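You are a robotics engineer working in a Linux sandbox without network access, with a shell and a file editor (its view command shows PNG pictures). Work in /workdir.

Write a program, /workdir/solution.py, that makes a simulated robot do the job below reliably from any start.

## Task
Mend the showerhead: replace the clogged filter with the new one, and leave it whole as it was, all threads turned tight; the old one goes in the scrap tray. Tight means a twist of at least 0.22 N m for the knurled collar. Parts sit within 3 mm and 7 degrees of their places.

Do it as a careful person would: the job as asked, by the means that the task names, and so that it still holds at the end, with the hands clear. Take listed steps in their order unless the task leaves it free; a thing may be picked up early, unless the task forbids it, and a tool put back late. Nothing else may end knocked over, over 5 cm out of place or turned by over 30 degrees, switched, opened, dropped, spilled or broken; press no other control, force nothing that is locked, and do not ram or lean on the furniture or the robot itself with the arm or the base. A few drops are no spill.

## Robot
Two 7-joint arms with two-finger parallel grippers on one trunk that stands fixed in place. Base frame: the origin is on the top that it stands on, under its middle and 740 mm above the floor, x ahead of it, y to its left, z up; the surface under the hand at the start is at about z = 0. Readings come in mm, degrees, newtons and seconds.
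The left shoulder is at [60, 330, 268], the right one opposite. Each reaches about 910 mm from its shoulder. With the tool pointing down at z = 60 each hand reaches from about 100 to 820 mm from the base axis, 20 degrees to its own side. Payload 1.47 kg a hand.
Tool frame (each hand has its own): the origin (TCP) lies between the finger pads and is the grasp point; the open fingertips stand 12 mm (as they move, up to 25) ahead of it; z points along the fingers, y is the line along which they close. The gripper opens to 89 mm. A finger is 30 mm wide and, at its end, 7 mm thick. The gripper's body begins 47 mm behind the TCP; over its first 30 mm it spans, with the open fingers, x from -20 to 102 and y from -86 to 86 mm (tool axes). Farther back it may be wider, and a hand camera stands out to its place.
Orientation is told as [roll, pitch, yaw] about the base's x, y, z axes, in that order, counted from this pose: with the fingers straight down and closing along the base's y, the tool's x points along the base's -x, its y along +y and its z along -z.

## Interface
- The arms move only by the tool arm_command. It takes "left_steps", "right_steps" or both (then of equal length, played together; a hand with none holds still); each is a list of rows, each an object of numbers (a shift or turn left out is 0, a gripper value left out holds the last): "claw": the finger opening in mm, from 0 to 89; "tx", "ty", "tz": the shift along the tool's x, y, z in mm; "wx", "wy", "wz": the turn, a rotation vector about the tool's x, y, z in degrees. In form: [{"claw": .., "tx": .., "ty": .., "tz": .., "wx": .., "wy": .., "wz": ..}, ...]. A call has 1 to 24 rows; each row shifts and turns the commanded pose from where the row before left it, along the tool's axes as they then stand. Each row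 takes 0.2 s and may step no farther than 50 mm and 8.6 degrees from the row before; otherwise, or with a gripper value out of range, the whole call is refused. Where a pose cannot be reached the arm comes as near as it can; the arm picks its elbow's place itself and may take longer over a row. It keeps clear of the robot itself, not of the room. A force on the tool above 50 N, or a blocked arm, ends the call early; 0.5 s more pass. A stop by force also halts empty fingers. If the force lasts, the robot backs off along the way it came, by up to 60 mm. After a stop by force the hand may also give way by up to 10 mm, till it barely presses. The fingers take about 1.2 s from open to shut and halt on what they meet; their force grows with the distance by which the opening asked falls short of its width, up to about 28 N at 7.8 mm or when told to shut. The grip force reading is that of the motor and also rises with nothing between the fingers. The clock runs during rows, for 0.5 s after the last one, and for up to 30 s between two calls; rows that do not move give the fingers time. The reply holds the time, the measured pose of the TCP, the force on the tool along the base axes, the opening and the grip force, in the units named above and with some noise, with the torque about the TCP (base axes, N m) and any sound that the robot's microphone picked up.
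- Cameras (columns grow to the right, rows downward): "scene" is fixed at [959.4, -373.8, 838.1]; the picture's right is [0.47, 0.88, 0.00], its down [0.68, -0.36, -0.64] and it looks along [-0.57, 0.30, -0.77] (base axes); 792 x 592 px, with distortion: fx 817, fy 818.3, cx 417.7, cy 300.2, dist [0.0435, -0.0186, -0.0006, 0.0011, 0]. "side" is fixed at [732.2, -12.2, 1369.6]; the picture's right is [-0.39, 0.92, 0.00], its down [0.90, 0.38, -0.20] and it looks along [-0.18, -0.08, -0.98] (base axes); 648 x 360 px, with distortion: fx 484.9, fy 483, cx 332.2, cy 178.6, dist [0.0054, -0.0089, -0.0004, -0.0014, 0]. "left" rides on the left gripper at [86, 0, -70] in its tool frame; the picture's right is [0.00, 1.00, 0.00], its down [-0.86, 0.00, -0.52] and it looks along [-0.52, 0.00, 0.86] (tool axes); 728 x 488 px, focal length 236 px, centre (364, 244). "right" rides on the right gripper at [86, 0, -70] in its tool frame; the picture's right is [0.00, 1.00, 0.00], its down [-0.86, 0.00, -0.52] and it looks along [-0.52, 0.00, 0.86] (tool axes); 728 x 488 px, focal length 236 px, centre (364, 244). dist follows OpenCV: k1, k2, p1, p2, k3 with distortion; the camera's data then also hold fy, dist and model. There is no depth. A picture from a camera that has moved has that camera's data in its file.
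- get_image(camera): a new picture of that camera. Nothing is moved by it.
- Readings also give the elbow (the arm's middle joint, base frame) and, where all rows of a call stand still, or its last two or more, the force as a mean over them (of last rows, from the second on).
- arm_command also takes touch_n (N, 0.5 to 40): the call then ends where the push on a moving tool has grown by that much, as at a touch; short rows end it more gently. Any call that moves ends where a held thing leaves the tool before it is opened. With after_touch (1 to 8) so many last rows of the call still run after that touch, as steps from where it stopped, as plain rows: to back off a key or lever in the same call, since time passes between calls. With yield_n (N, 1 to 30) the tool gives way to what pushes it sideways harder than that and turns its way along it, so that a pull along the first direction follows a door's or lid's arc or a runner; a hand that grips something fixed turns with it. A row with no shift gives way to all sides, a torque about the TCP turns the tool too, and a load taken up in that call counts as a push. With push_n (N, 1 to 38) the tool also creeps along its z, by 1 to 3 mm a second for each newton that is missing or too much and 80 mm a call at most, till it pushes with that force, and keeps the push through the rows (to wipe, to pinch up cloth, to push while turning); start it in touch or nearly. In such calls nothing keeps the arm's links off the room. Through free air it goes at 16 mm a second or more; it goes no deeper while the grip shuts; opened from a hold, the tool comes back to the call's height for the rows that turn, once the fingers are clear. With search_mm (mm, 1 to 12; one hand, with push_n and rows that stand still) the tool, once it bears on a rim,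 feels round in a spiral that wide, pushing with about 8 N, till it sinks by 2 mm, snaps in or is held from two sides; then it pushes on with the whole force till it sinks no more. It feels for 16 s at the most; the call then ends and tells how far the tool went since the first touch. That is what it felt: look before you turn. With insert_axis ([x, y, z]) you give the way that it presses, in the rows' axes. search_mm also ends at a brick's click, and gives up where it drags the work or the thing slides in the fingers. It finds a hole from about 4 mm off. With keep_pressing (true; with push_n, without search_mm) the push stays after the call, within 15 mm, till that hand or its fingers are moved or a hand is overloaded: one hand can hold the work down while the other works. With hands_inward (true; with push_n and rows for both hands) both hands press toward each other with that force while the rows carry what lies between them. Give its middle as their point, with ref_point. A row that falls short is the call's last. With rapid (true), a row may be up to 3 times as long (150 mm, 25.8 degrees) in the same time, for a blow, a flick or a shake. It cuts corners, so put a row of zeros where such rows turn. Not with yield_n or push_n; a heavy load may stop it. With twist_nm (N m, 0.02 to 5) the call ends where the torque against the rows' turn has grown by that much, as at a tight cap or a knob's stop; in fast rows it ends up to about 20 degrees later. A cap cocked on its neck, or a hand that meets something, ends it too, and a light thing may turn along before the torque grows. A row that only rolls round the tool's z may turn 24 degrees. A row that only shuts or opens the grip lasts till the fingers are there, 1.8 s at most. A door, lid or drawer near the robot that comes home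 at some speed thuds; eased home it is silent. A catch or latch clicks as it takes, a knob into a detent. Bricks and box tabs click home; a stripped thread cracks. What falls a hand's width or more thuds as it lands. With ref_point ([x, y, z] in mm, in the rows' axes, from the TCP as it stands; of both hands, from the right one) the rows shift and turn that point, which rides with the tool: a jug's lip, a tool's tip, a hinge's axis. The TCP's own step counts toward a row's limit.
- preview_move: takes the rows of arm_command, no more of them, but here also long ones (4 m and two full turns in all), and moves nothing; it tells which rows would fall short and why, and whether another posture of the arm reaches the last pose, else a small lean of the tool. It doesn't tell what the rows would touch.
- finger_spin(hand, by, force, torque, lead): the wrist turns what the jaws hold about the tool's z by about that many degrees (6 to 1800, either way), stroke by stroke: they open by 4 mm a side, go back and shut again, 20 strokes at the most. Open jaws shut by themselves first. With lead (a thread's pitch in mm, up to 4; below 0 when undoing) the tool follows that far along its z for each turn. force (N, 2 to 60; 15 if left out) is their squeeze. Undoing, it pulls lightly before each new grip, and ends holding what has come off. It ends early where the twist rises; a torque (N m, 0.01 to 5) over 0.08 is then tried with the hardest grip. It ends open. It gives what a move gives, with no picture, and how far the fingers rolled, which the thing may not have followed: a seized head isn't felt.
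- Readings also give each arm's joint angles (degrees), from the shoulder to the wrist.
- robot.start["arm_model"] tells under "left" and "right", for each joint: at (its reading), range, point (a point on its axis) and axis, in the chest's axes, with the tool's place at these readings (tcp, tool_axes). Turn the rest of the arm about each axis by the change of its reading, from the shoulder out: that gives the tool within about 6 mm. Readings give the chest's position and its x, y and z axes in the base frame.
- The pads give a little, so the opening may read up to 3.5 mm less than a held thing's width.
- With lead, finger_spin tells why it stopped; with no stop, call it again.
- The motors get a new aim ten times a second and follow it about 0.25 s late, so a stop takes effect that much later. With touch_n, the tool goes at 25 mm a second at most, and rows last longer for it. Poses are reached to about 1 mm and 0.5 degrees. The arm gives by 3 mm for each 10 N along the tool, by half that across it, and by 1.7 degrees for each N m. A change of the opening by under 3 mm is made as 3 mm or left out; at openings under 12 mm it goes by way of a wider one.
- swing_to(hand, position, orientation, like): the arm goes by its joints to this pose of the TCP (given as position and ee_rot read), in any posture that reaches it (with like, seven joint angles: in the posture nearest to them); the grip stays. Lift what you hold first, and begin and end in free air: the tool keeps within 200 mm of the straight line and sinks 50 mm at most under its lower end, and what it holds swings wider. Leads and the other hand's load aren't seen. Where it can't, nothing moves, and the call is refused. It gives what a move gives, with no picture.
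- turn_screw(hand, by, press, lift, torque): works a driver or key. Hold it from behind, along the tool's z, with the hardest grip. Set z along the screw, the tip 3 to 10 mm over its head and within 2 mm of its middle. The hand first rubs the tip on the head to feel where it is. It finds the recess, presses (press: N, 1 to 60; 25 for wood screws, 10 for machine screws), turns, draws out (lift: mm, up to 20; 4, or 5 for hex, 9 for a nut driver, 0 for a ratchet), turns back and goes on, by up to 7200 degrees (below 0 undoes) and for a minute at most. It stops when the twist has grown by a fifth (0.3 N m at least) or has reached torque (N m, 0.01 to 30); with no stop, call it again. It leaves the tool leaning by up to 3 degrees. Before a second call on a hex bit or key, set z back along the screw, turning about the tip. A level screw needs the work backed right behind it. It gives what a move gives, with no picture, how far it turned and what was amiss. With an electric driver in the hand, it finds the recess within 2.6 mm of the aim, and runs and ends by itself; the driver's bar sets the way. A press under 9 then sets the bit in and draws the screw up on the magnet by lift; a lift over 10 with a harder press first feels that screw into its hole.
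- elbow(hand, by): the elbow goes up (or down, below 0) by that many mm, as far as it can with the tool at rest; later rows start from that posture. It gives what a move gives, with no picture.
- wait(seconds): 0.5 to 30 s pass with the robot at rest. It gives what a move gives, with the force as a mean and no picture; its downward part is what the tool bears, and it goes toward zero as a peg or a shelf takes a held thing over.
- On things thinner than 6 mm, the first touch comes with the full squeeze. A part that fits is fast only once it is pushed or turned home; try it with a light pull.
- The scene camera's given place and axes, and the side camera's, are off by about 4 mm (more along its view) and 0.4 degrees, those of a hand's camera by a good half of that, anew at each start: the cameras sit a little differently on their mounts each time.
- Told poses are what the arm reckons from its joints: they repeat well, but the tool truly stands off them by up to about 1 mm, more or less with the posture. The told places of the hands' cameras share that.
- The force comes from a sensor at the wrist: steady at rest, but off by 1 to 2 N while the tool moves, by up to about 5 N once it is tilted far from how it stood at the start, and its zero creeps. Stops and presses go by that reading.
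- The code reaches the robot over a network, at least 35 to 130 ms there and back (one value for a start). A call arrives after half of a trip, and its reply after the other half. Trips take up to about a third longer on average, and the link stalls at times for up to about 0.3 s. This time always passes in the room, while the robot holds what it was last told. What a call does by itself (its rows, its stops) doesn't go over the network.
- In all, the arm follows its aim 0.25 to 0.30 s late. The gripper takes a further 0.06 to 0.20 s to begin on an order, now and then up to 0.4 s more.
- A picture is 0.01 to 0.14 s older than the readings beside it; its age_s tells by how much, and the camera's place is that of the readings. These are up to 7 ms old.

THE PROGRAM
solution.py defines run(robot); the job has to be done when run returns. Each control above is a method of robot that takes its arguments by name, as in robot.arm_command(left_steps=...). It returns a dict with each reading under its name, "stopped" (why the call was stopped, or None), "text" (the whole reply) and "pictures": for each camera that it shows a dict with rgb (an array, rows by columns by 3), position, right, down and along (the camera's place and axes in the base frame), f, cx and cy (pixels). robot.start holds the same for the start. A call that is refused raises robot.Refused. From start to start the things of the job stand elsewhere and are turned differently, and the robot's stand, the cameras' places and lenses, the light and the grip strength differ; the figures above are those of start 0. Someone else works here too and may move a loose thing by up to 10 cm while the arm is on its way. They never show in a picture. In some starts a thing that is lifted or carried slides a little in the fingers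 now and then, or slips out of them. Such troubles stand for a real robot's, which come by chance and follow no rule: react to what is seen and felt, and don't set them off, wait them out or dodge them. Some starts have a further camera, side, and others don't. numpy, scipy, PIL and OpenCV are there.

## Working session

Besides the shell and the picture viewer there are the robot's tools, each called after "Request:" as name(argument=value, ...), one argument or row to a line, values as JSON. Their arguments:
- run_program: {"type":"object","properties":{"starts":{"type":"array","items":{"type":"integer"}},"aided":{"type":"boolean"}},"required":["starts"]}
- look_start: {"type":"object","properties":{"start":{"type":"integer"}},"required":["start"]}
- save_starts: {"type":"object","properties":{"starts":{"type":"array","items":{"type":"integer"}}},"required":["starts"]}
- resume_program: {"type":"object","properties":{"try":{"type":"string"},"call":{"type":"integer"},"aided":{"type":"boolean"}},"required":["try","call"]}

Start 0 reads:
t: 0.0
left_position: [376.7, 107.5, 336.4]
left_ee_rot: [-0.1, 0.0, 0.1]
left_wrist_force: [0.0, 0.0, 0.0]
left_torque: [0.0, 0.0, 0.0]
left_width: 88.9
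left_finger_force: 0.1
left_joint angles: [49.9, -18.4, -12.4, 117.3, -3.9, 80.6, -141.2]
left_elbow: [41.1, 370.9, 561.9]
right_position: [395.0, -240.5, 333.9]
right_ee_rot: [-0.1, 0.0, 0.1]
right_wrist_force: [0.0, 0.0, 0.0]
right_torque: [0.0, 0.0, 0.0]
right_width: 88.9
right_finger_force: 0.1
right_joint angles: [76.1, -39.6, -42.8, 122.7, -25.7, 88.8, -138.9]
right_elbow: [56.9, -490.9, 518.0]
chest position: [0.0, -0.0, 267.8]
chest axes: [[1.0, -0.0004, 0.0], [0.0004, 1.0, 0.0], [0.0, 0.0, 1.0]]
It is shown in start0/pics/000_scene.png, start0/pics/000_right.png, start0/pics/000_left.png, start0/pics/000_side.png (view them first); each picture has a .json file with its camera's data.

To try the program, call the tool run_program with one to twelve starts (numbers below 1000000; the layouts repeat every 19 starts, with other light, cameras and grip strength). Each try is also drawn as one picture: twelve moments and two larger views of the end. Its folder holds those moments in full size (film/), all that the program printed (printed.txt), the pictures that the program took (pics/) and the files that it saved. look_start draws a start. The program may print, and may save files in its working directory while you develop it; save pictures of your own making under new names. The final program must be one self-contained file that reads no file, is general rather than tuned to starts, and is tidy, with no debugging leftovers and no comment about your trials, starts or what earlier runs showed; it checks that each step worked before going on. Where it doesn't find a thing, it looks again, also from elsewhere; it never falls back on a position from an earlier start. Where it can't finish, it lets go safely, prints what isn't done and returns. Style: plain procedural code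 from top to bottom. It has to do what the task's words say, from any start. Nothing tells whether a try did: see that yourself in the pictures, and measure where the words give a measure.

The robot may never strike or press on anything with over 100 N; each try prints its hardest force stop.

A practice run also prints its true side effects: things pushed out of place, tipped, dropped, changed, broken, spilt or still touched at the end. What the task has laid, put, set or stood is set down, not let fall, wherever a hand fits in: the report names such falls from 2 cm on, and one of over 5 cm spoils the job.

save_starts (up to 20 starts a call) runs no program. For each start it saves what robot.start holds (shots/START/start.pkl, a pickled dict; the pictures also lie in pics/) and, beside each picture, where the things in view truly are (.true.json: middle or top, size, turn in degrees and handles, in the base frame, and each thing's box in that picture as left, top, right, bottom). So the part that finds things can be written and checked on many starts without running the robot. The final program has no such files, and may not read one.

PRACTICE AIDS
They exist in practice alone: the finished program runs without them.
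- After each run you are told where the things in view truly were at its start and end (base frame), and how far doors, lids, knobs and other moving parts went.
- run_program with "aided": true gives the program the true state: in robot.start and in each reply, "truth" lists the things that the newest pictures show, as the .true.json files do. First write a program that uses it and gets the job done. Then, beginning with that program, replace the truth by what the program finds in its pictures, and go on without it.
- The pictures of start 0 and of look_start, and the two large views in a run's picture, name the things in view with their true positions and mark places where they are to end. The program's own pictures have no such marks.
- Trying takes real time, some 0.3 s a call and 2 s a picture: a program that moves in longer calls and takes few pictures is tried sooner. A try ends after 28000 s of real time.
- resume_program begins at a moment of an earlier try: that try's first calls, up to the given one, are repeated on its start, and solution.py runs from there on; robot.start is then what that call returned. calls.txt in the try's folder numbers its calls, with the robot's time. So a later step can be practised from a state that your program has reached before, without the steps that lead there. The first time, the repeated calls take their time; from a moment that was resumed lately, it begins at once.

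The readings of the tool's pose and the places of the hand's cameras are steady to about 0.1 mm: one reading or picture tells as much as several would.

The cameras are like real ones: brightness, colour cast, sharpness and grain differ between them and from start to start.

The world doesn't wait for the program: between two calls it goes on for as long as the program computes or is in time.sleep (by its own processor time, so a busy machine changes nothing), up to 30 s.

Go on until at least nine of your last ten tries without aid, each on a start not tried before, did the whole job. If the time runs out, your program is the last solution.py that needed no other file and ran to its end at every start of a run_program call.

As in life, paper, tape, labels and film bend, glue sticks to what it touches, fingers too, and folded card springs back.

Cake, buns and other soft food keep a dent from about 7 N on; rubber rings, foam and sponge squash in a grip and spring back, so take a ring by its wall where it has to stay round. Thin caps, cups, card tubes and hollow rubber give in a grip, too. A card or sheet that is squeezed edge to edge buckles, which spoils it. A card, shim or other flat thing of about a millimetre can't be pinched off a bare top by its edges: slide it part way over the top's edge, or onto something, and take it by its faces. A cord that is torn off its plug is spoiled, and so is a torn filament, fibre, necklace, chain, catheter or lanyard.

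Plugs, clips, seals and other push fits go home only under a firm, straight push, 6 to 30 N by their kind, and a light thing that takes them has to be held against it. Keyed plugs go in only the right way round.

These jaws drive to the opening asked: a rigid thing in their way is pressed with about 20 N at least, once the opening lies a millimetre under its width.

```bash
cd /workdir; ls -laR . | head -50; for f in start0/pics/*.json; do echo $f; cat $f; echo; done; nproc; free -g; python3 -V
```

```text
.:
total 16
drwxr-xr-x  4 agent agent 4096 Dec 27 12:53 .
drwxr-xr-x 22 root  root  4096 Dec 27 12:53 ..
drwxr-xr-x  2 agent agent 4096 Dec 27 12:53 pics
drwxr-xr-x  3 agent agent 4096 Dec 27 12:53 start0

./pics:
total 8
drwxr-xr-x 2 agent agent 4096 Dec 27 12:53 .
drwxr-xr-x 4 agent agent 4096 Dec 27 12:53 ..

./start0:
total 12
drwxr-xr-x 3 agent agent 4096 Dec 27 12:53 .
drwxr-xr-x 4 agent agent 4096 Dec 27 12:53 ..
drwxr-xr-x 2 agent agent 4096 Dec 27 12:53 pics

./start0/pics:
total 1944
drwxr-xr-x 2 agent agent   4096 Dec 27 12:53 .
drwxr-xr-x 3 agent agent   4096 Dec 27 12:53 ..
-rw-r--r-- 1 agent agent    193 Jan  1  1970 000_left.json
-rw-r--r-- 1 agent agent 478711 Jan  1  1970 000_left.png
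-rw-r--r-- 1 agent agent    192 Jan  1  1970 000_right.json
-rw-r--r-- 1 agent agent 495068 Jan  1  1970 000_right.png
-rw-r--r-- 1 agent agent    273 Jan  1  1970 000_scene.json
-rw-r--r-- 1 agent agent 645132 Jan  1  1970 000_scene.png
-rw-r--r-- 1 agent agent    276 Jan  1  1970 000_side.json
-rw-r--r-- 1 agent agent 341573 Jan  1  1970 000_side.png
start0/pics/000_left.json
{"position": [291.1, 107.2, 405.6], "right": [-0.001, 1.0, -0.0017], "down": [0.8567, 0.0016, 0.5158], "along": [0.5158, -0.0009, -0.8567], "f": 235.8, "cx": 364.0, "cy": 244.0, "age_s": 0.049}
start0/pics/000_right.json
{"position": [308.6, -241.1, 403.5], "right": [-0.0009, 1.0, -0.002], "down": [0.857, 0.0018, 0.5152], "along": [0.5152, -0.0014, -0.857], "f": 235.8, "cx": 364.0, "cy": 244.0, "age_s": 0.051}
start0/pics/000_scene.json
{"position": [959.4, -373.8, 838.1], "right": [0.4698, 0.8828, 0.0], "down": [0.6774, -0.3605, -0.6412], "along": [-0.566, 0.3012, -0.7674], "f": 817.0, "cx": 417.7, "cy": 300.2, "fy": 818.3, "dist": [0.0435, -0.0186, -0.0006, 0.0011, 0], "model": "radial", "age_s": 0.035}
start0/pics/000_side.json
{"position": [732.2, -12.2, 1369.6], "right": [-0.3905, 0.9206, 0.0], "down": [0.9025, 0.3828, -0.1975], "along": [-0.1818, -0.0771, -0.9803], "f": 484.9, "cx": 332.2, "cy": 178.6, "fy": 483.0, "dist": [0.0054, -0.0089, -0.0004, -0.0014, 0], "model": "radial", "age_s": 0.096}
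2
               total        used        free      shared  buff/cache   available
Mem:               3           0           3           0           0           3
Swap:              0           0           0
Python 3.13.15
```

View /workdir/start0/pics/000_scene.png

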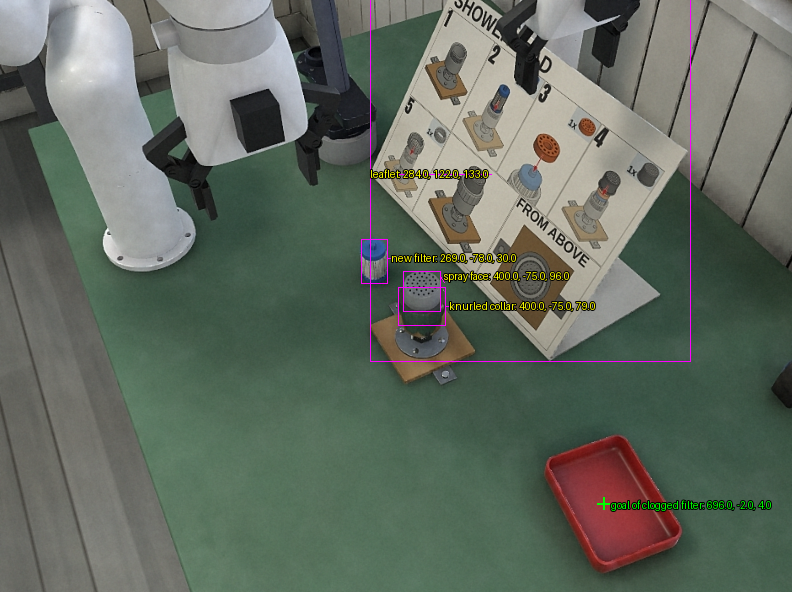

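View /workdir/start0/pics/000_right.png

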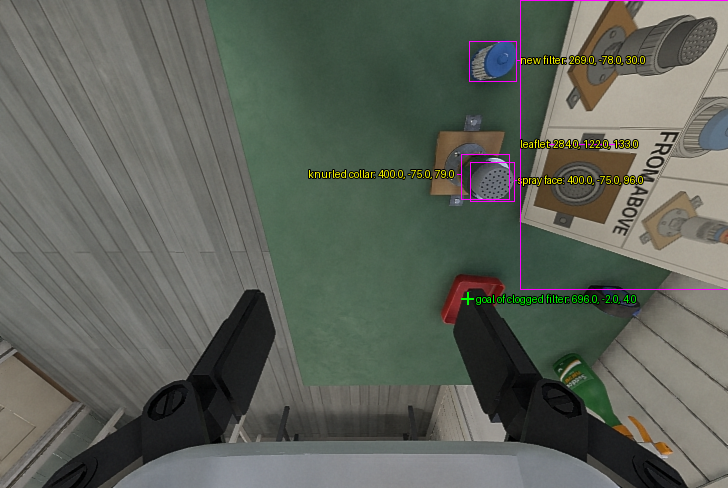

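View /workdir/start0/pics/000_left.png

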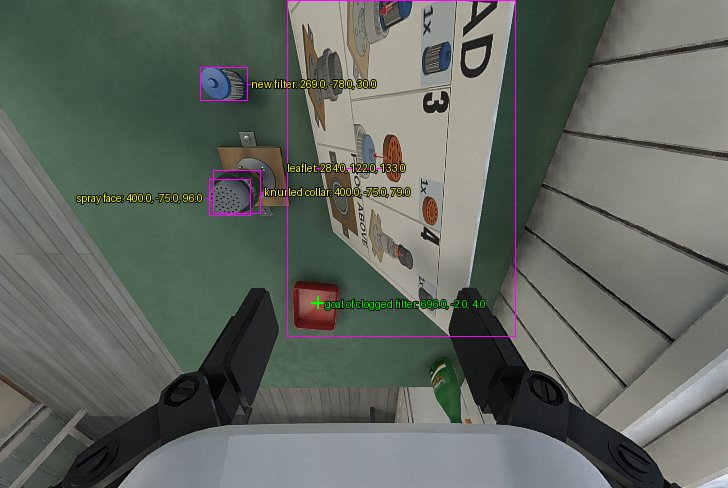

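View /workdir/start0/pics/000_side.png

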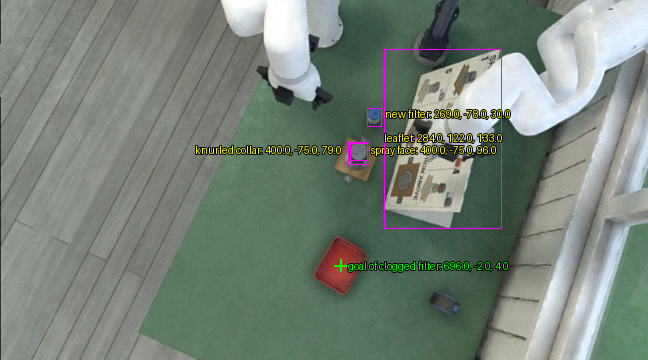

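Request:
save_starts(
  starts=[0,1,2,3,4,5,6,7,8,9,10,11,12,13,14,15,16,17,18],
)

```text
shots/0: start.pkl, pics/000_scene.true.json, pics/000_right.true.json, pics/000_left.true.json, pics/000_side.true.json
shots/1: start.pkl, pics/000_scene.true.json, pics/000_right.true.json, pics/000_left.true.json, pics/000_side.true.json
shots/2: start.pkl, pics/000_scene.true.json, pics/000_right.true.json, pics/000_left.true.json, pics/000_side.true.json
shots/3: start.pkl, pics/000_scene.true.json, pics/000_right.true.json, pics/000_left.true.json, pics/000_side.true.json
shots/4: start.pkl, pics/000_scene.true.json, pics/000_right.true.json, pics/000_left.true.json, pics/000_side.true.json
shots/5: start.pkl, pics/000_scene.true.json, pics/000_right.true.json, pics/000_left.true.json, pics/000_side.true.json
shots/6: start.pkl, pics/000_scene.true.json, pics/000_right.true.json, pics/000_left.true.json, pics/000_side.true.json
shots/7: start.pkl, pics/000_scene.true.json, pics/000_right.true.json, pics/000_left.true.json, pics/000_side.true.json
shots/8: start.pkl, pics/000_scene.true.json, pics/000_right.true.json, pics/000_left.true.json, pics/000_side.true.json
shots/9: start.pkl, pics/000_scene.true.json, pics/000_right.true.json, pics/000_left.true.json, pics/000_side.true.json
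shots/10: start.pkl, pics/000_scene.true.json, pics/000_right.true.json, pics/000_left.true.json, pics/000_side.true.json
shots/11: start.pkl, pics/000_scene.true.json, pics/000_right.true.json, pics/000_left.true.json, pics/000_side.true.json
shots/12: start.pkl, pics/000_scene.true.json, pics/000_right.true.json, pics/000_left.true.json, pics/000_side.true.json
shots/13: start.pkl, pics/000_scene.true.json, pics/000_right.true.json, pics/000_left.true.json, pics/000_side.true.json
shots/14: start.pkl, pics/000_scene.true.json, pics/000_right.true.json, pics/000_left.true.json, pics/000_side.true.json
shots/15: start.pkl, pics/000_scene.true.json, pics/000_right.true.json, pics/000_left.true.json, pics/000_side.true.json
shots/16: start.pkl, pics/000_scene.true.json, pics/000_right.true.json, pics/000_left.true.json, pics/000_side.true.json
shots/17: start.pkl, pics/000_scene.true.json, pics/000_right.true.json, pics/000_left.true.json, pics/000_side.true.json
shots/18: start.pkl, pics/000_scene.true.json, pics/000_right.true.json, pics/000_left.true.json, pics/000_side.true.json
```

```bash
cd /workdir; ls -R shots | head -60; cat shots/0/pics/*scene.true.json; python3 -c "
import pickle
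d=pickle.load(open('shots/0/start.pkl','rb'))
for k,v in d.items():
    if k!='pictures': print(k,v)
"
```

```text
shots:
0
1
10
11
12
13
14
15
16
17
18
2
3
4
5
6
7
8
9

shots/0:
pics
start.pkl

shots/0/pics:
000_left.json
000_left.png
000_left.true.json
000_right.json
000_right.png
000_right.true.json
000_scene.json
000_scene.png
000_scene.true.json
000_side.json
000_side.png
000_side.true.json

shots/1:
pics
start.pkl

shots/1/pics:
000_left.json
000_left.png
000_left.true.json
000_right.json
000_right.png
000_right.true.json
000_scene.json
000_scene.png
000_scene.true.json
000_side.json
000_side.png
000_side.true.json

shots/10:
pics
start.pkl
{"time_s": 0.0, "things": [{"name": "new filter", "centre": [269.0, -78.0, 30.0], "size": [36.0, 36.0, 60.0], "yaw": 75.0, "tilt": 0, "foot_top_z": [0.0, 60.0], "box": [361, 239, 387, 283]}, {"name": "spray face", "centre": [400.0, -75.0, 96.0], "size": [49.0, 49.0, 30.0], "yaw": 0.0, "tilt": 0, "foot_top_z": [81.0, 112.0], "box": [403, 271, 440, 311]}, {"name": "knurled collar", "centre": [400.0, -75.0, 79.0], "size": [58.0, 58.0, 20.0], "yaw": 0.0, "tilt": 0, "foot_top_z": [69.0, 89.0], "box": [398, 287, 445, 325]}, {"name": "scrap tray", "top": [696.0, -2.0, 4.0], "size": [124.0, 94.0], "yaw": -7.0}, {"name": "leaflet", "centre": [284.0, 122.0, 133.0], "size": [420.0, 193.0, 265.0], "yaw": 6.0, "tilt": 0, "foot_top_z": [0.0, 265.0], "box": [370, -13, 690, 361]}]}stopped None
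text t: 0.0
left_position: [376.7, 107.5, 336.4]
left_ee_rot: [-0.1, 0.0, 0.1]
left_wrist_force: [0.0, 0.0, 0.0]
left_torque: [0.0, 0.0, 0.0]
left_width: 88.9
left_finger_force: 0.1
left_joint angles: [49.9, -18.4, -12.4, 117.3, -3.9, 80.6, -141.2]
left_elbow: [41.1, 370.9, 561.9]
right_position: [395.0, -240.5, 333.9]
right_ee_rot: [-0.1, 0.0, 0.1]
right_wrist_force: [0.0, 0.0, 0.0]
right_torque: [0.0, 0.0, 0.0]
right_width: 88.9
right_finger_force: 0.1
right_joint angles: [76.1, -39.6, -42.8, 122.7, -25.7, 88.8, -138.9]
right_elbow: [56.9, -490.9, 518.0]
chest position: [0.0, -0.0, 267.8]
chest axes: [[1.0, -0.0004, 0.0], [0.0004, 1.0, 0.0], [0.0, 0.0, 1.0]]
t 0.0
left_position [376.7, 107.5, 336.4]
left_ee_rot [-0.1, 0.0, 0.1]
left_wrist_force [0.0, 0.0, 0.0]
left_torque [0.0, 0.0, 0.0]
left_width 88.9
left_finger_force 0.1
left_joint angles [49.9, -18.4, -12.4, 117.3, -3.9, 80.6, -141.2]
left_elbow [41.1, 370.9, 561.9]
right_position [395.0, -240.5, 333.9]
right_ee_rot [-0.1, 0.0, 0.1]
right_wrist_force [0.0, 0.0, 0.0]
right_torque [0.0, 0.0, 0.0]
right_width 88.9
right_finger_force 0.1
right_joint angles [76.1, -39.6, -42.8, 122.7, -25.7, 88.8, -138.9]
right_elbow [56.9, -490.9, 518.0]
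chest position [0.0, -0.0, 267.8]
chest axes [[1.0, -0.0004, 0.0], [0.0004, 1.0, 0.0], [0.0, 0.0, 1.0]]
arm_model {'left': {'at': [49.93, -18.39, -12.44, 117.3, -3.92, 80.63, -141.18], 'range': [[-175.0, 175.0], [-116.0, 118.0], [-175.0, 175.0], [-3.0, 181.0], [-175.0, 175.0], [-95.0, 178.0], [-175.0, 175.0]], 'point': [[60.0, 330.0, 0.0], [60.0, 330.0, 0.0], [0.5, 400.7, 278.1], [40.5, 370.8, 294.2], [317.2, 155.6, 315.2], [317.2, 155.6, 315.2], [376.5, 107.9, 218.3]], 'axis': [[0.0, 0.0, -1.0], [0.7652, 0.6437, 0.0], [0.2031, -0.2415, -0.9489], [0.6157, 0.7851, -0.068], [-0.7697, 0.6176, 0.1615], [0.6258, 0.78, -0.0004], [-0.0008, 0.0012, 1.0]], 'slides': [False, False, False, False, False, False, False], 'tcp': [376.6, 107.8, 68.5], 'tool_axes': [[-1.0, -0.0015, -0.0008], [-0.0015, 1.0, -0.0012], [0.0008, -0.0012, -1.0]]}, 'right': {'at': [76.06, -39.63, -42.77, 122.65, -25.75, 88.82, -138.91], 'range': [[-175.0, 175.0], [-116.0, 118.0], [-175.0, 175.0], [-3.0, 181.0], [-175.0, 175.0], [-95.0, 178.0], [-175.0, 175.0]], 'point': [[60.0, -330.0, 0.0], [60.0, -330.0, 0.0], [15.0, -511.4, 225.7], [56.7, -491.1, 250.3], [337.7, -290.0, 312.8], [337.7, -290.0, 312.8], [394.9, -240.1, 215.7]], 'axis': [[0.0, 0.0, 1.0], [-0.9705, 0.2409, 0.0], [-0.1536, -0.619, 0.7702], [-0.5865, 0.6845, 0.4331], [0.7525, 0.6583, -0.0214], [-0.6584, 0.7526, -0.0013], [0.0003, -0.0015, -1.0]], 'slides': [False, False, False, False, False, False, False], 'tcp': [394.9, -240.3, 65.9], 'tool_axes': [[-1.0, -0.0017, -0.0003], [-0.0017, 1.0, -0.0015], [0.0003, -0.0015, -1.0]]}}
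```

```bash
cd /workdir; mkdir -p tmp; cat > tmp/m.py <<'E'
import pickle,json,numpy as np,cv2
ims=[]
for s in range(19):
    d=pickle.load(open(f'shots/{s}/start.pkl','rb'))
    T={}
    for c in d['pictures']:
        for t in json.load(open(f'shots/{s}/pics/000_{c}.true.json'))['things']: T[t['name']]=t
    print(s,list(d['pictures']),d['left_position'],d['right_position'],d['left_ee_rot'],d['right_ee_rot'],d['chest position'],d['pictures']['scene']['position'],d['pictures']['scene']['rgb'].shape,d['pictures']['left']['rgb'].shape,d['pictures']['left']['f'])
    for n,t in T.items(): print('    ',n,t.get('centre',t.get('top')),t['size'],t['yaw'],t.get('foot_top_z'))
    im=cv2.resize(d['pictures']['scene']['rgb'][:,:,::-1],(660,494))
    im=im.copy();cv2.putText(im,str(s),(10,30),0,1,(0,255,255),2)
    ims.append(im)
ims.append(ims[0]*0)
for k in range(0,20,6):
    g=ims[k:k+6]
    while len(g)<6:g.append(ims[0]*0)
    cv2.imwrite(f'tmp/m{k//6}.png',np.vstack([np.hstack(g[:3]),np.hstack(g[3:])]))
E
python3 tmp/m.py
```

```text
0 ['scene', 'right', 'left', 'side'] [376.7, 107.5, 336.4] [395.0, -240.5, 333.9] [-0.1, 0.0, 0.1] [-0.1, 0.0, 0.1] [0.0, -0.0, 267.8] [ 959.4 -373.8  838.1] (592, 792, 3) (488, 728, 3) 235.8
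     new filter [269.0, -78.0, 30.0] [36.0, 36.0, 60.0] 75.0 [0.0, 60.0]
     spray face [400.0, -75.0, 96.0] [49.0, 49.0, 30.0] 0.0 [81.0, 112.0]
     knurled collar [400.0, -75.0, 79.0] [58.0, 58.0, 20.0] 0.0 [69.0, 89.0]
     scrap tray [696.0, -2.0, 4.0] [124.0, 94.0] -7.0 None
     leaflet [284.0, 122.0, 133.0] [420.0, 193.0, 265.0] 6.0 [0.0, 265.0]
1 ['scene', 'right', 'left', 'side'] [503.9, -15.0, 294.4] [306.2, -474.9, 303.1] [0.0, 0.0, 0.0] [0.1, 0.1, 0.0] [-0.0, 0.1, 268.0] [-237.5  261.1  641.3] (592, 792, 3) (488, 728, 3) 235.8
     new filter [210.0, -17.0, 30.0] [36.0, 36.0, 60.0] 151.0 [0.0, 60.0]
     spray face [275.0, -250.0, 96.0] [49.0, 49.0, 30.0] -90.0 [81.0, 112.0]
     knurled collar [275.0, -250.0, 79.0] [58.0, 58.0, 20.0] -90.0 [69.0, 89.0]
     scrap tray [257.0, -485.0, 14.0] [130.0, 100.0, 28.0] -116.0 [0.0, 28.0]
     leaflet [527.0, -234.0, 133.0] [420.0, 193.0, 265.0] -87.0 [0.0, 265.0]
     tape measure [645.0, -530.0, 33.0] [72.0, 32.0, 67.0] -3.0 [0.0, 67.0]
2 ['scene', 'right', 'left', 'side'] [380.0, 94.3, 380.4] [379.4, -264.4, 320.9] [0.0, 0.0, 0.0] [-0.2, 0.0, -0.1] [0.0, 0.0, 268.0] [1042.7 -319.6  800.8] (592, 792, 3) (488, 728, 3) 235.8
     new filter [378.0, -42.0, 30.0] [36.0, 36.0, 60.0] 43.0 [0.0, 60.0]
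     spray face [500.0, -75.0, 96.0] [49.0, 49.0, 30.0] 0.0 [81.0, 112.0]
     knurled collar [500.0, -75.0, 79.0] [58.0, 58.0, 20.0] 0.0 [69.0, 89.0]
     scrap tray [705.0, -99.0, 4.0] [124.0, 94.0] 22.0 None
     leaflet [508.0, 167.0, 133.0] [420.0, 193.0, 265.0] 7.0 [0.0, 265.0]
3 ['scene', 'right', 'left', 'side'] [406.2, 222.0, 298.3] [374.8, -113.7, 355.9] [0.0, 0.0, 0.1] [0.0, 0.0, 0.0] [-0.1, 0.0, 268.1] [-210.4 -374.2  881.6] (592, 792, 3) (488, 728, 3) 235.8
     new filter [134.0, -16.0, 30.0] [36.0, 36.0, 60.0] 70.0 [0.0, 60.0]
     spray face [225.0, 100.0, 96.0] [49.0, 49.0, 30.0] -90.0 [81.0, 112.0]
     knurled collar [225.0, 100.0, 79.0] [58.0, 58.0, 20.0] -90.0 [69.0, 89.0]
     scrap tray [191.0, -160.0, 14.0] [130.0, 100.0, 28.0] -115.0 [0.0, 28.0]
     leaflet [507.0, 205.0, 133.0] [420.0, 193.0, 265.0] -97.0 [0.0, 265.0]
     tape measure [595.0, -180.0, 33.0] [72.0, 32.0, 67.0] -3.0 [0.0, 67.0]Traceback (most recent call last):
  File "/workdir/tmp/m.py", line 9, in <module>
    for n,t in T.items(): print('    ',n,t.get('centre',t.get('top')),t['size'],t['yaw'],t.get('foot_top_z'))
                                                                      ~^^^^^^^^
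KeyError: 'size'
```

```bash
cd /workdir; sed -i "s/t\['size'\],t\['yaw'\]/t.get('size'),t.get('yaw'),t.get('goal','')/" tmp/m.py; python3 tmp/m.py | tail -n +24
```

```text
     scrap tray [191.0, -160.0, 14.0] [130.0, 100.0, 28.0] -115.0  [0.0, 28.0]
     leaflet [507.0, 205.0, 133.0] [420.0, 193.0, 265.0] -97.0  [0.0, 265.0]
     tape measure [595.0, -180.0, 33.0] [72.0, 32.0, 67.0] -3.0  [0.0, 67.0]
     small spray bottle trigger [645.0, -411.0, 180.0] None None  None
4 ['scene', 'right', 'left', 'side'] [381.2, 332.8, 303.6] [382.8, -82.4, 326.7] [0.0, -0.1, 0.1] [-0.1, 0.0, 0.1] [0.1, -0.0, 267.9] [ 520.5 -518.4  604.8] (592, 792, 3) (488, 728, 3) 235.8
     new filter [191.0, 242.0, 30.0] [36.0, 36.0, 60.0] -161.0  [0.0, 60.0]
     spray face [225.0, 50.0, 96.0] [49.0, 49.0, 30.0] -90.0  [81.0, 112.0]
     knurled collar [225.0, 50.0, 79.0] [58.0, 58.0, 20.0] -90.0  [69.0, 89.0]
     scrap tray [156.0, -106.0, 14.0] [130.0, 100.0, 28.0] -72.0  [0.0, 28.0]
     leaflet [488.0, 51.0, 133.0] [420.0, 193.0, 265.0] -86.0  [0.0, 265.0]
     tape measure [595.0, -230.0, 33.0] [72.0, 32.0, 67.0] -3.0  [0.0, 67.0]
5 ['scene', 'right', 'left', 'side'] [391.0, -23.4, 395.4] [355.5, -295.7, 329.8] [0.1, 0.1, 0.0] [0.0, 0.0, 0.1] [0.1, -0.1, 268.0] [249.9 565.3 706.5] (592, 792, 3) (488, 728, 3) 235.8
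     new filter [147.0, 178.0, 30.0] [36.0, 36.0, 60.0] -47.0  [0.0, 60.0]
     spray face [225.0, -100.0, 96.0] [49.0, 49.0, 30.0] -90.0  [81.0, 112.0]
     knurled collar [225.0, -100.0, 79.0] [58.0, 58.0, 20.0] -90.0  [69.0, 89.0]
     scrap tray [254.0, -310.0, 14.0] [130.0, 100.0, 28.0] -88.0  [0.0, 28.0]
     leaflet [548.0, -103.0, 133.0] [420.0, 193.0, 265.0] -82.0  [0.0, 265.0]
     tape measure [595.0, -380.0, 33.0] [72.0, 32.0, 67.0] -3.0  [0.0, 67.0]
6 ['scene', 'right', 'left', 'side'] [348.1, 179.3, 358.3] [383.6, -77.5, 304.6] [0.0, 0.0, -0.1] [0.0, -0.1, 0.0] [0.2, -0.0, 268.1] [   59.5 -1021.6   790.7] (592, 792, 3) (488, 728, 3) 235.8
     new filter [221.0, 326.0, 30.0] [36.0, 36.0, 60.0] -173.0  [0.0, 60.0]
     spray face [175.0, 0.0, 96.0] [49.0, 49.0, 30.0] -90.0  [81.0, 112.0]
     knurled collar [175.0, 0.0, 79.0] [58.0, 58.0, 20.0] -90.0  [69.0, 89.0]
     scrap tray [91.0, -195.0, 14.0] [130.0, 100.0, 28.0] -107.0  [0.0, 28.0]
     leaflet [463.0, 129.0, 133.0] [420.0, 193.0, 265.0] -75.0  [0.0, 265.0]
     tape measure [545.0, -280.0, 33.0] [72.0, 32.0, 67.0] -3.0  [0.0, 67.0]
7 ['scene', 'right', 'left', 'side'] [383.4, 81.1, 320.1] [383.3, -258.7, 334.5] [0.0, -0.1, 0.0] [0.0, 0.0, 0.0] [-0.0, 0.2, 267.9] [ 906.8 -485.2  830.6] (592, 792, 3) (488, 728, 3) 235.8
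     new filter [227.0, -132.0, 30.0] [36.0, 36.0, 60.0] -139.0  [0.0, 60.0]
     spray face [500.0, -75.0, 96.0] [49.0, 49.0, 30.0] 0.0  [81.0, 112.0]
     knurled collar [500.0, -75.0, 79.0] [58.0, 58.0, 20.0] 0.0  [69.0, 89.0]
     scrap tray [696.0, -61.0, 4.0] [124.0, 94.0] 12.0  None
     leaflet [394.0, 130.0, 133.0] [420.0, 193.0, 265.0] -1.0  [0.0, 265.0]
8 ['scene', 'right', 'left', 'side'] [390.4, -32.1, 316.0] [392.4, -506.5, 291.8] [0.0, 0.0, 0.0] [0.0, 0.1, 0.0] [0.1, -0.1, 268.0] [-161.6  314.4  867.5] (592, 792, 3) (488, 728, 3) 235.8
     new filter [216.0, -322.0, 30.0] [36.0, 36.0, 60.0] 167.0  [0.0, 60.0]
     spray face [75.0, -100.0, 96.0] [49.0, 49.0, 30.0] 90.0  [81.0, 112.0]
     knurled collar [75.0, -100.0, 79.0] [58.0, 58.0, 20.0] 90.0  [69.0, 89.0]
     scrap tray [196.0, 97.0, 14.0] [130.0, 100.0, 28.0] 86.0  [0.0, 28.0]
9 ['scene', 'right', 'left', 'side'] [326.6, 502.5, 364.1] [391.9, 11.4, 384.8] [0.0, 0.0, 0.0] [0.1, 0.0, -0.2] [-0.1, -0.1, 268.0] [753.7 962.3 901.4] (592, 792, 3) (488, 728, 3) 235.8
     new filter [458.0, 262.0, 30.0] [36.0, 36.0, 60.0] 102.0  [0.0, 60.0]
     spray face [301.0, 194.0, 96.0] [49.0, 49.0, 30.0] -135.0  [81.0, 112.0]
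     knurled collar [301.0, 194.0, 79.0] [58.0, 58.0, 20.0] -135.0  [69.0, 89.0]
     scrap tray [153.0, 94.0, 4.0] [124.0, 94.0] -165.0  None
     leaflet [468.0, 9.0, 133.0] [420.0, 193.0, 265.0] -145.0  [0.0, 265.0]
10 ['scene', 'right', 'left', 'side'] [317.7, 40.1, 394.2] [379.7, -264.1, 343.3] [0.0, 0.0, -0.1] [0.0, 0.0, 0.0] [-0.1, -0.1, 268.0] [ 822.9 -536.4  835.6] (592, 792, 3) (488, 728, 3) 235.8
     new filter [194.0, -194.0, 30.0] [36.0, 36.0, 60.0] -49.0  [0.0, 60.0]
     spray face [400.0, -75.0, 96.0] [49.0, 49.0, 30.0] 0.0  [81.0, 112.0]
     knurled collar [400.0, -75.0, 79.0] [58.0, 58.0, 20.0] 0.0  [69.0, 89.0]
     scrap tray [649.0, -135.0, 14.0] [130.0, 100.0, 28.0] -5.0  [0.0, 28.0]
     leaflet [347.0, 99.0, 133.0] [420.0, 193.0, 265.0] -2.0  [0.0, 265.0]
11 ['scene', 'right', 'left', 'side'] [361.7, 150.2, 373.0] [396.4, -239.3, 315.1] [0.0, -0.1, 0.0] [0.2, 0.1, -0.1] [-0.0, -0.2, 268.1] [-153.6 -492.   829.6] (592, 792, 3) (488, 728, 3) 235.8
     new filter [319.0, 70.0, 30.0] [36.0, 36.0, 60.0] -45.0  [0.0, 60.0]
     spray face [225.0, 0.0, 96.0] [49.0, 49.0, 30.0] -90.0  [81.0, 112.0]
     knurled collar [225.0, 0.0, 79.0] [58.0, 58.0, 20.0] -90.0  [69.0, 89.0]
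     scrap tray [88.0, -162.0, 14.0] [130.0, 100.0, 28.0] -123.0  [0.0, 28.0]
     tape measure [595.0, -280.0, 33.0] [72.0, 32.0, 67.0] -3.0  [0.0, 67.0]
     leaflet [532.0, 22.0, 133.0] [420.0, 193.0, 265.0] -84.0  [0.0, 265.0]
     small spray bottle trigger [646.0, -511.0, 180.0] None None  None
12 ['scene', 'right', 'left', 'side'] [437.1, 464.2, 366.6] [390.0, 35.1, 321.2] [0.0, 0.0, 0.0] [0.0, 0.1, 0.0] [0.1, -0.1, 267.8] [ 546.9 1184.9  806.9] (592, 792, 3) (488, 728, 3) 235.8
     new filter [367.0, 342.0, 30.0] [36.0, 36.0, 60.0] -140.0  [0.0, 60.0]
     spray face [301.0, 194.0, 96.0] [49.0, 49.0, 30.0] -135.0  [81.0, 112.0]
     knurled collar [301.0, 194.0, 79.0] [58.0, 58.0, 20.0] -135.0  [69.0, 89.0]
     scrap tray [132.0, 78.0, 14.0] [130.0, 100.0, 28.0] -137.0  [0.0, 28.0]
     leaflet [485.0, 61.0, 133.0] [420.0, 193.0, 265.0] -140.0  [0.0, 265.0]
     tape measure [364.0, -265.0, 33.0] [72.0, 32.0, 67.0] -48.0  [0.0, 67.0]
13 ['scene', 'right', 'left', 'side'] [487.0, 90.3, 372.4] [397.3, -237.3, 309.9] [0.0, 0.0, 0.0] [-0.1, 0.0, 0.0] [0.1, 0.2, 268.2] [ 979.2 -369.5  885.8] (592, 792, 3) (488, 728, 3) 235.8
     new filter [167.0, -162.0, 30.0] [36.0, 36.0, 60.0] -67.0  [0.0, 60.0]
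     spray face [500.0, -75.0, 96.0] [49.0, 49.0, 30.0] 0.0  [81.0, 112.0]
     knurled collar [500.0, -75.0, 79.0] [58.0, 58.0, 20.0] 0.0  [69.0, 89.0]
     scrap tray [751.0, -78.0, 4.0] [124.0, 94.0] 20.0  None
     leaflet [457.0, 165.0, 133.0] [420.0, 193.0, 265.0] 13.0  [0.0, 265.0]
14 ['scene', 'right', 'left', 'side'] [375.0, 270.8, 309.8] [374.6, -114.4, 304.5] [0.1, 0.1, 0.0] [0.0, 0.1, 0.0] [0.1, 0.1, 268.2] [-31.2 457.2 841.2] (592, 792, 3) (488, 728, 3) 235.8
     new filter [272.0, 133.0, 30.0] [36.0, 36.0, 60.0] -155.0  [0.0, 60.0]
     spray face [175.0, 50.0, 96.0] [49.0, 49.0, 30.0] -90.0  [81.0, 112.0]
     knurled collar [175.0, 50.0, 79.0] [58.0, 58.0, 20.0] -90.0  [69.0, 89.0]
     scrap tray [172.0, -130.0, 14.0] [130.0, 100.0, 28.0] -58.0  [0.0, 28.0]
     leaflet [492.0, 64.0, 133.0] [420.0, 193.0, 265.0] -89.0  [0.0, 265.0]
     tape measure [545.0, -230.0, 33.0] [72.0, 32.0, 67.0] -3.0  [0.0, 67.0]
     small spray bottle trigger [596.0, -461.0, 180.0] None None  None
15 ['scene', 'right', 'left', 'side'] [315.8, -54.1, 395.0] [378.6, -513.3, 389.3] [0.0, 0.0, 0.0] [0.0, 0.0, 0.0] [0.2, 0.1, 268.0] [-243.8 -898.3  716.3] (592, 792, 3) (488, 728, 3) 235.8
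     new filter [94.0, -16.0, 30.0] [36.0, 36.0, 60.0] 52.0  [0.0, 60.0]
     spray face [275.0, -250.0, 96.0] [49.0, 49.0, 30.0] -90.0  [81.0, 112.0]
     knurled collar [275.0, -250.0, 79.0] [58.0, 58.0, 20.0] -90.0  [69.0, 89.0]
     scrap tray [237.0, -547.0, 14.0] [130.0, 100.0, 28.0] -103.0  [0.0, 28.0]
     leaflet [573.0, -241.0, 133.0] [420.0, 193.0, 265.0] -91.0  [0.0, 265.0]
     tape measure [645.0, -530.0, 33.0] [72.0, 32.0, 67.0] -3.0  [0.0, 67.0]
16 ['scene', 'right', 'left', 'side'] [370.5, 125.8, 343.6] [342.6, -189.3, 354.9] [0.0, 0.0, -0.1] [0.0, 0.0, 0.0] [-0.0, -0.1, 268.0] [1251.  -318.4  767.3] (592, 792, 3) (488, 728, 3) 235.8
     new filter [355.0, -132.0, 30.0] [36.0, 36.0, 60.0] -26.0  [0.0, 60.0]
     spray face [550.0, -25.0, 96.0] [49.0, 49.0, 30.0] 0.0  [81.0, 112.0]
     knurled collar [550.0, -25.0, 79.0] [58.0, 58.0, 20.0] 0.0  [69.0, 89.0]
     scrap tray [820.0, 81.0, 4.0] [124.0, 94.0] 8.0  None
     leaflet [475.0, 190.0, 133.0] [420.0, 193.0, 265.0] 17.0  [0.0, 265.0]
17 ['scene', 'right', 'left', 'side'] [311.8, 433.1, 388.1] [315.8, 55.4, 382.0] [0.1, -0.4, -0.1] [0.0, -0.1, 0.0] [-0.0, 0.0, 268.0] [ 595.2 -338.5  685.5] (592, 792, 3) (488, 728, 3) 235.8
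     new filter [26.0, 92.0, 30.0] [36.0, 36.0, 60.0] 103.0  [0.0, 60.0]
     spray face [175.0, 150.0, 96.0] [49.0, 49.0, 30.0] -90.0  [81.0, 112.0]
     knurled collar [175.0, 150.0, 79.0] [58.0, 58.0, 20.0] -90.0  [69.0, 89.0]
     scrap tray [143.0, -60.0, 14.0] [130.0, 100.0, 28.0] -72.0  [0.0, 28.0]
     leaflet [495.0, 202.0, 133.0] [420.0, 193.0, 265.0] -83.0  [0.0, 265.0]
18 ['scene', 'right', 'left', 'side'] [384.8, 70.5, 312.6] [353.6, -299.1, 324.0] [0.0, 0.0, -0.1] [-0.1, -0.1, 0.0] [0.0, -0.1, 268.1] [1142.1 -638.6  700.8] (592, 792, 3) (488, 728, 3) 235.8
     new filter [366.0, -291.0, 30.0] [36.0, 36.0, 60.0] 143.0  [0.0, 60.0]
     spray face [400.0, -75.0, 96.0] [49.0, 49.0, 30.0] 0.0  [81.0, 112.0]
     knurled collar [400.0, -75.0, 79.0] [58.0, 58.0, 20.0] 0.0  [69.0, 89.0]
     scrap tray [697.0, 47.0, 14.0] [130.0, 100.0, 28.0] -12.0  [0.0, 28.0]
     leaflet [376.0, 107.0, 133.0] [420.0, 193.0, 265.0] 0.0  [0.0, 265.0]
```

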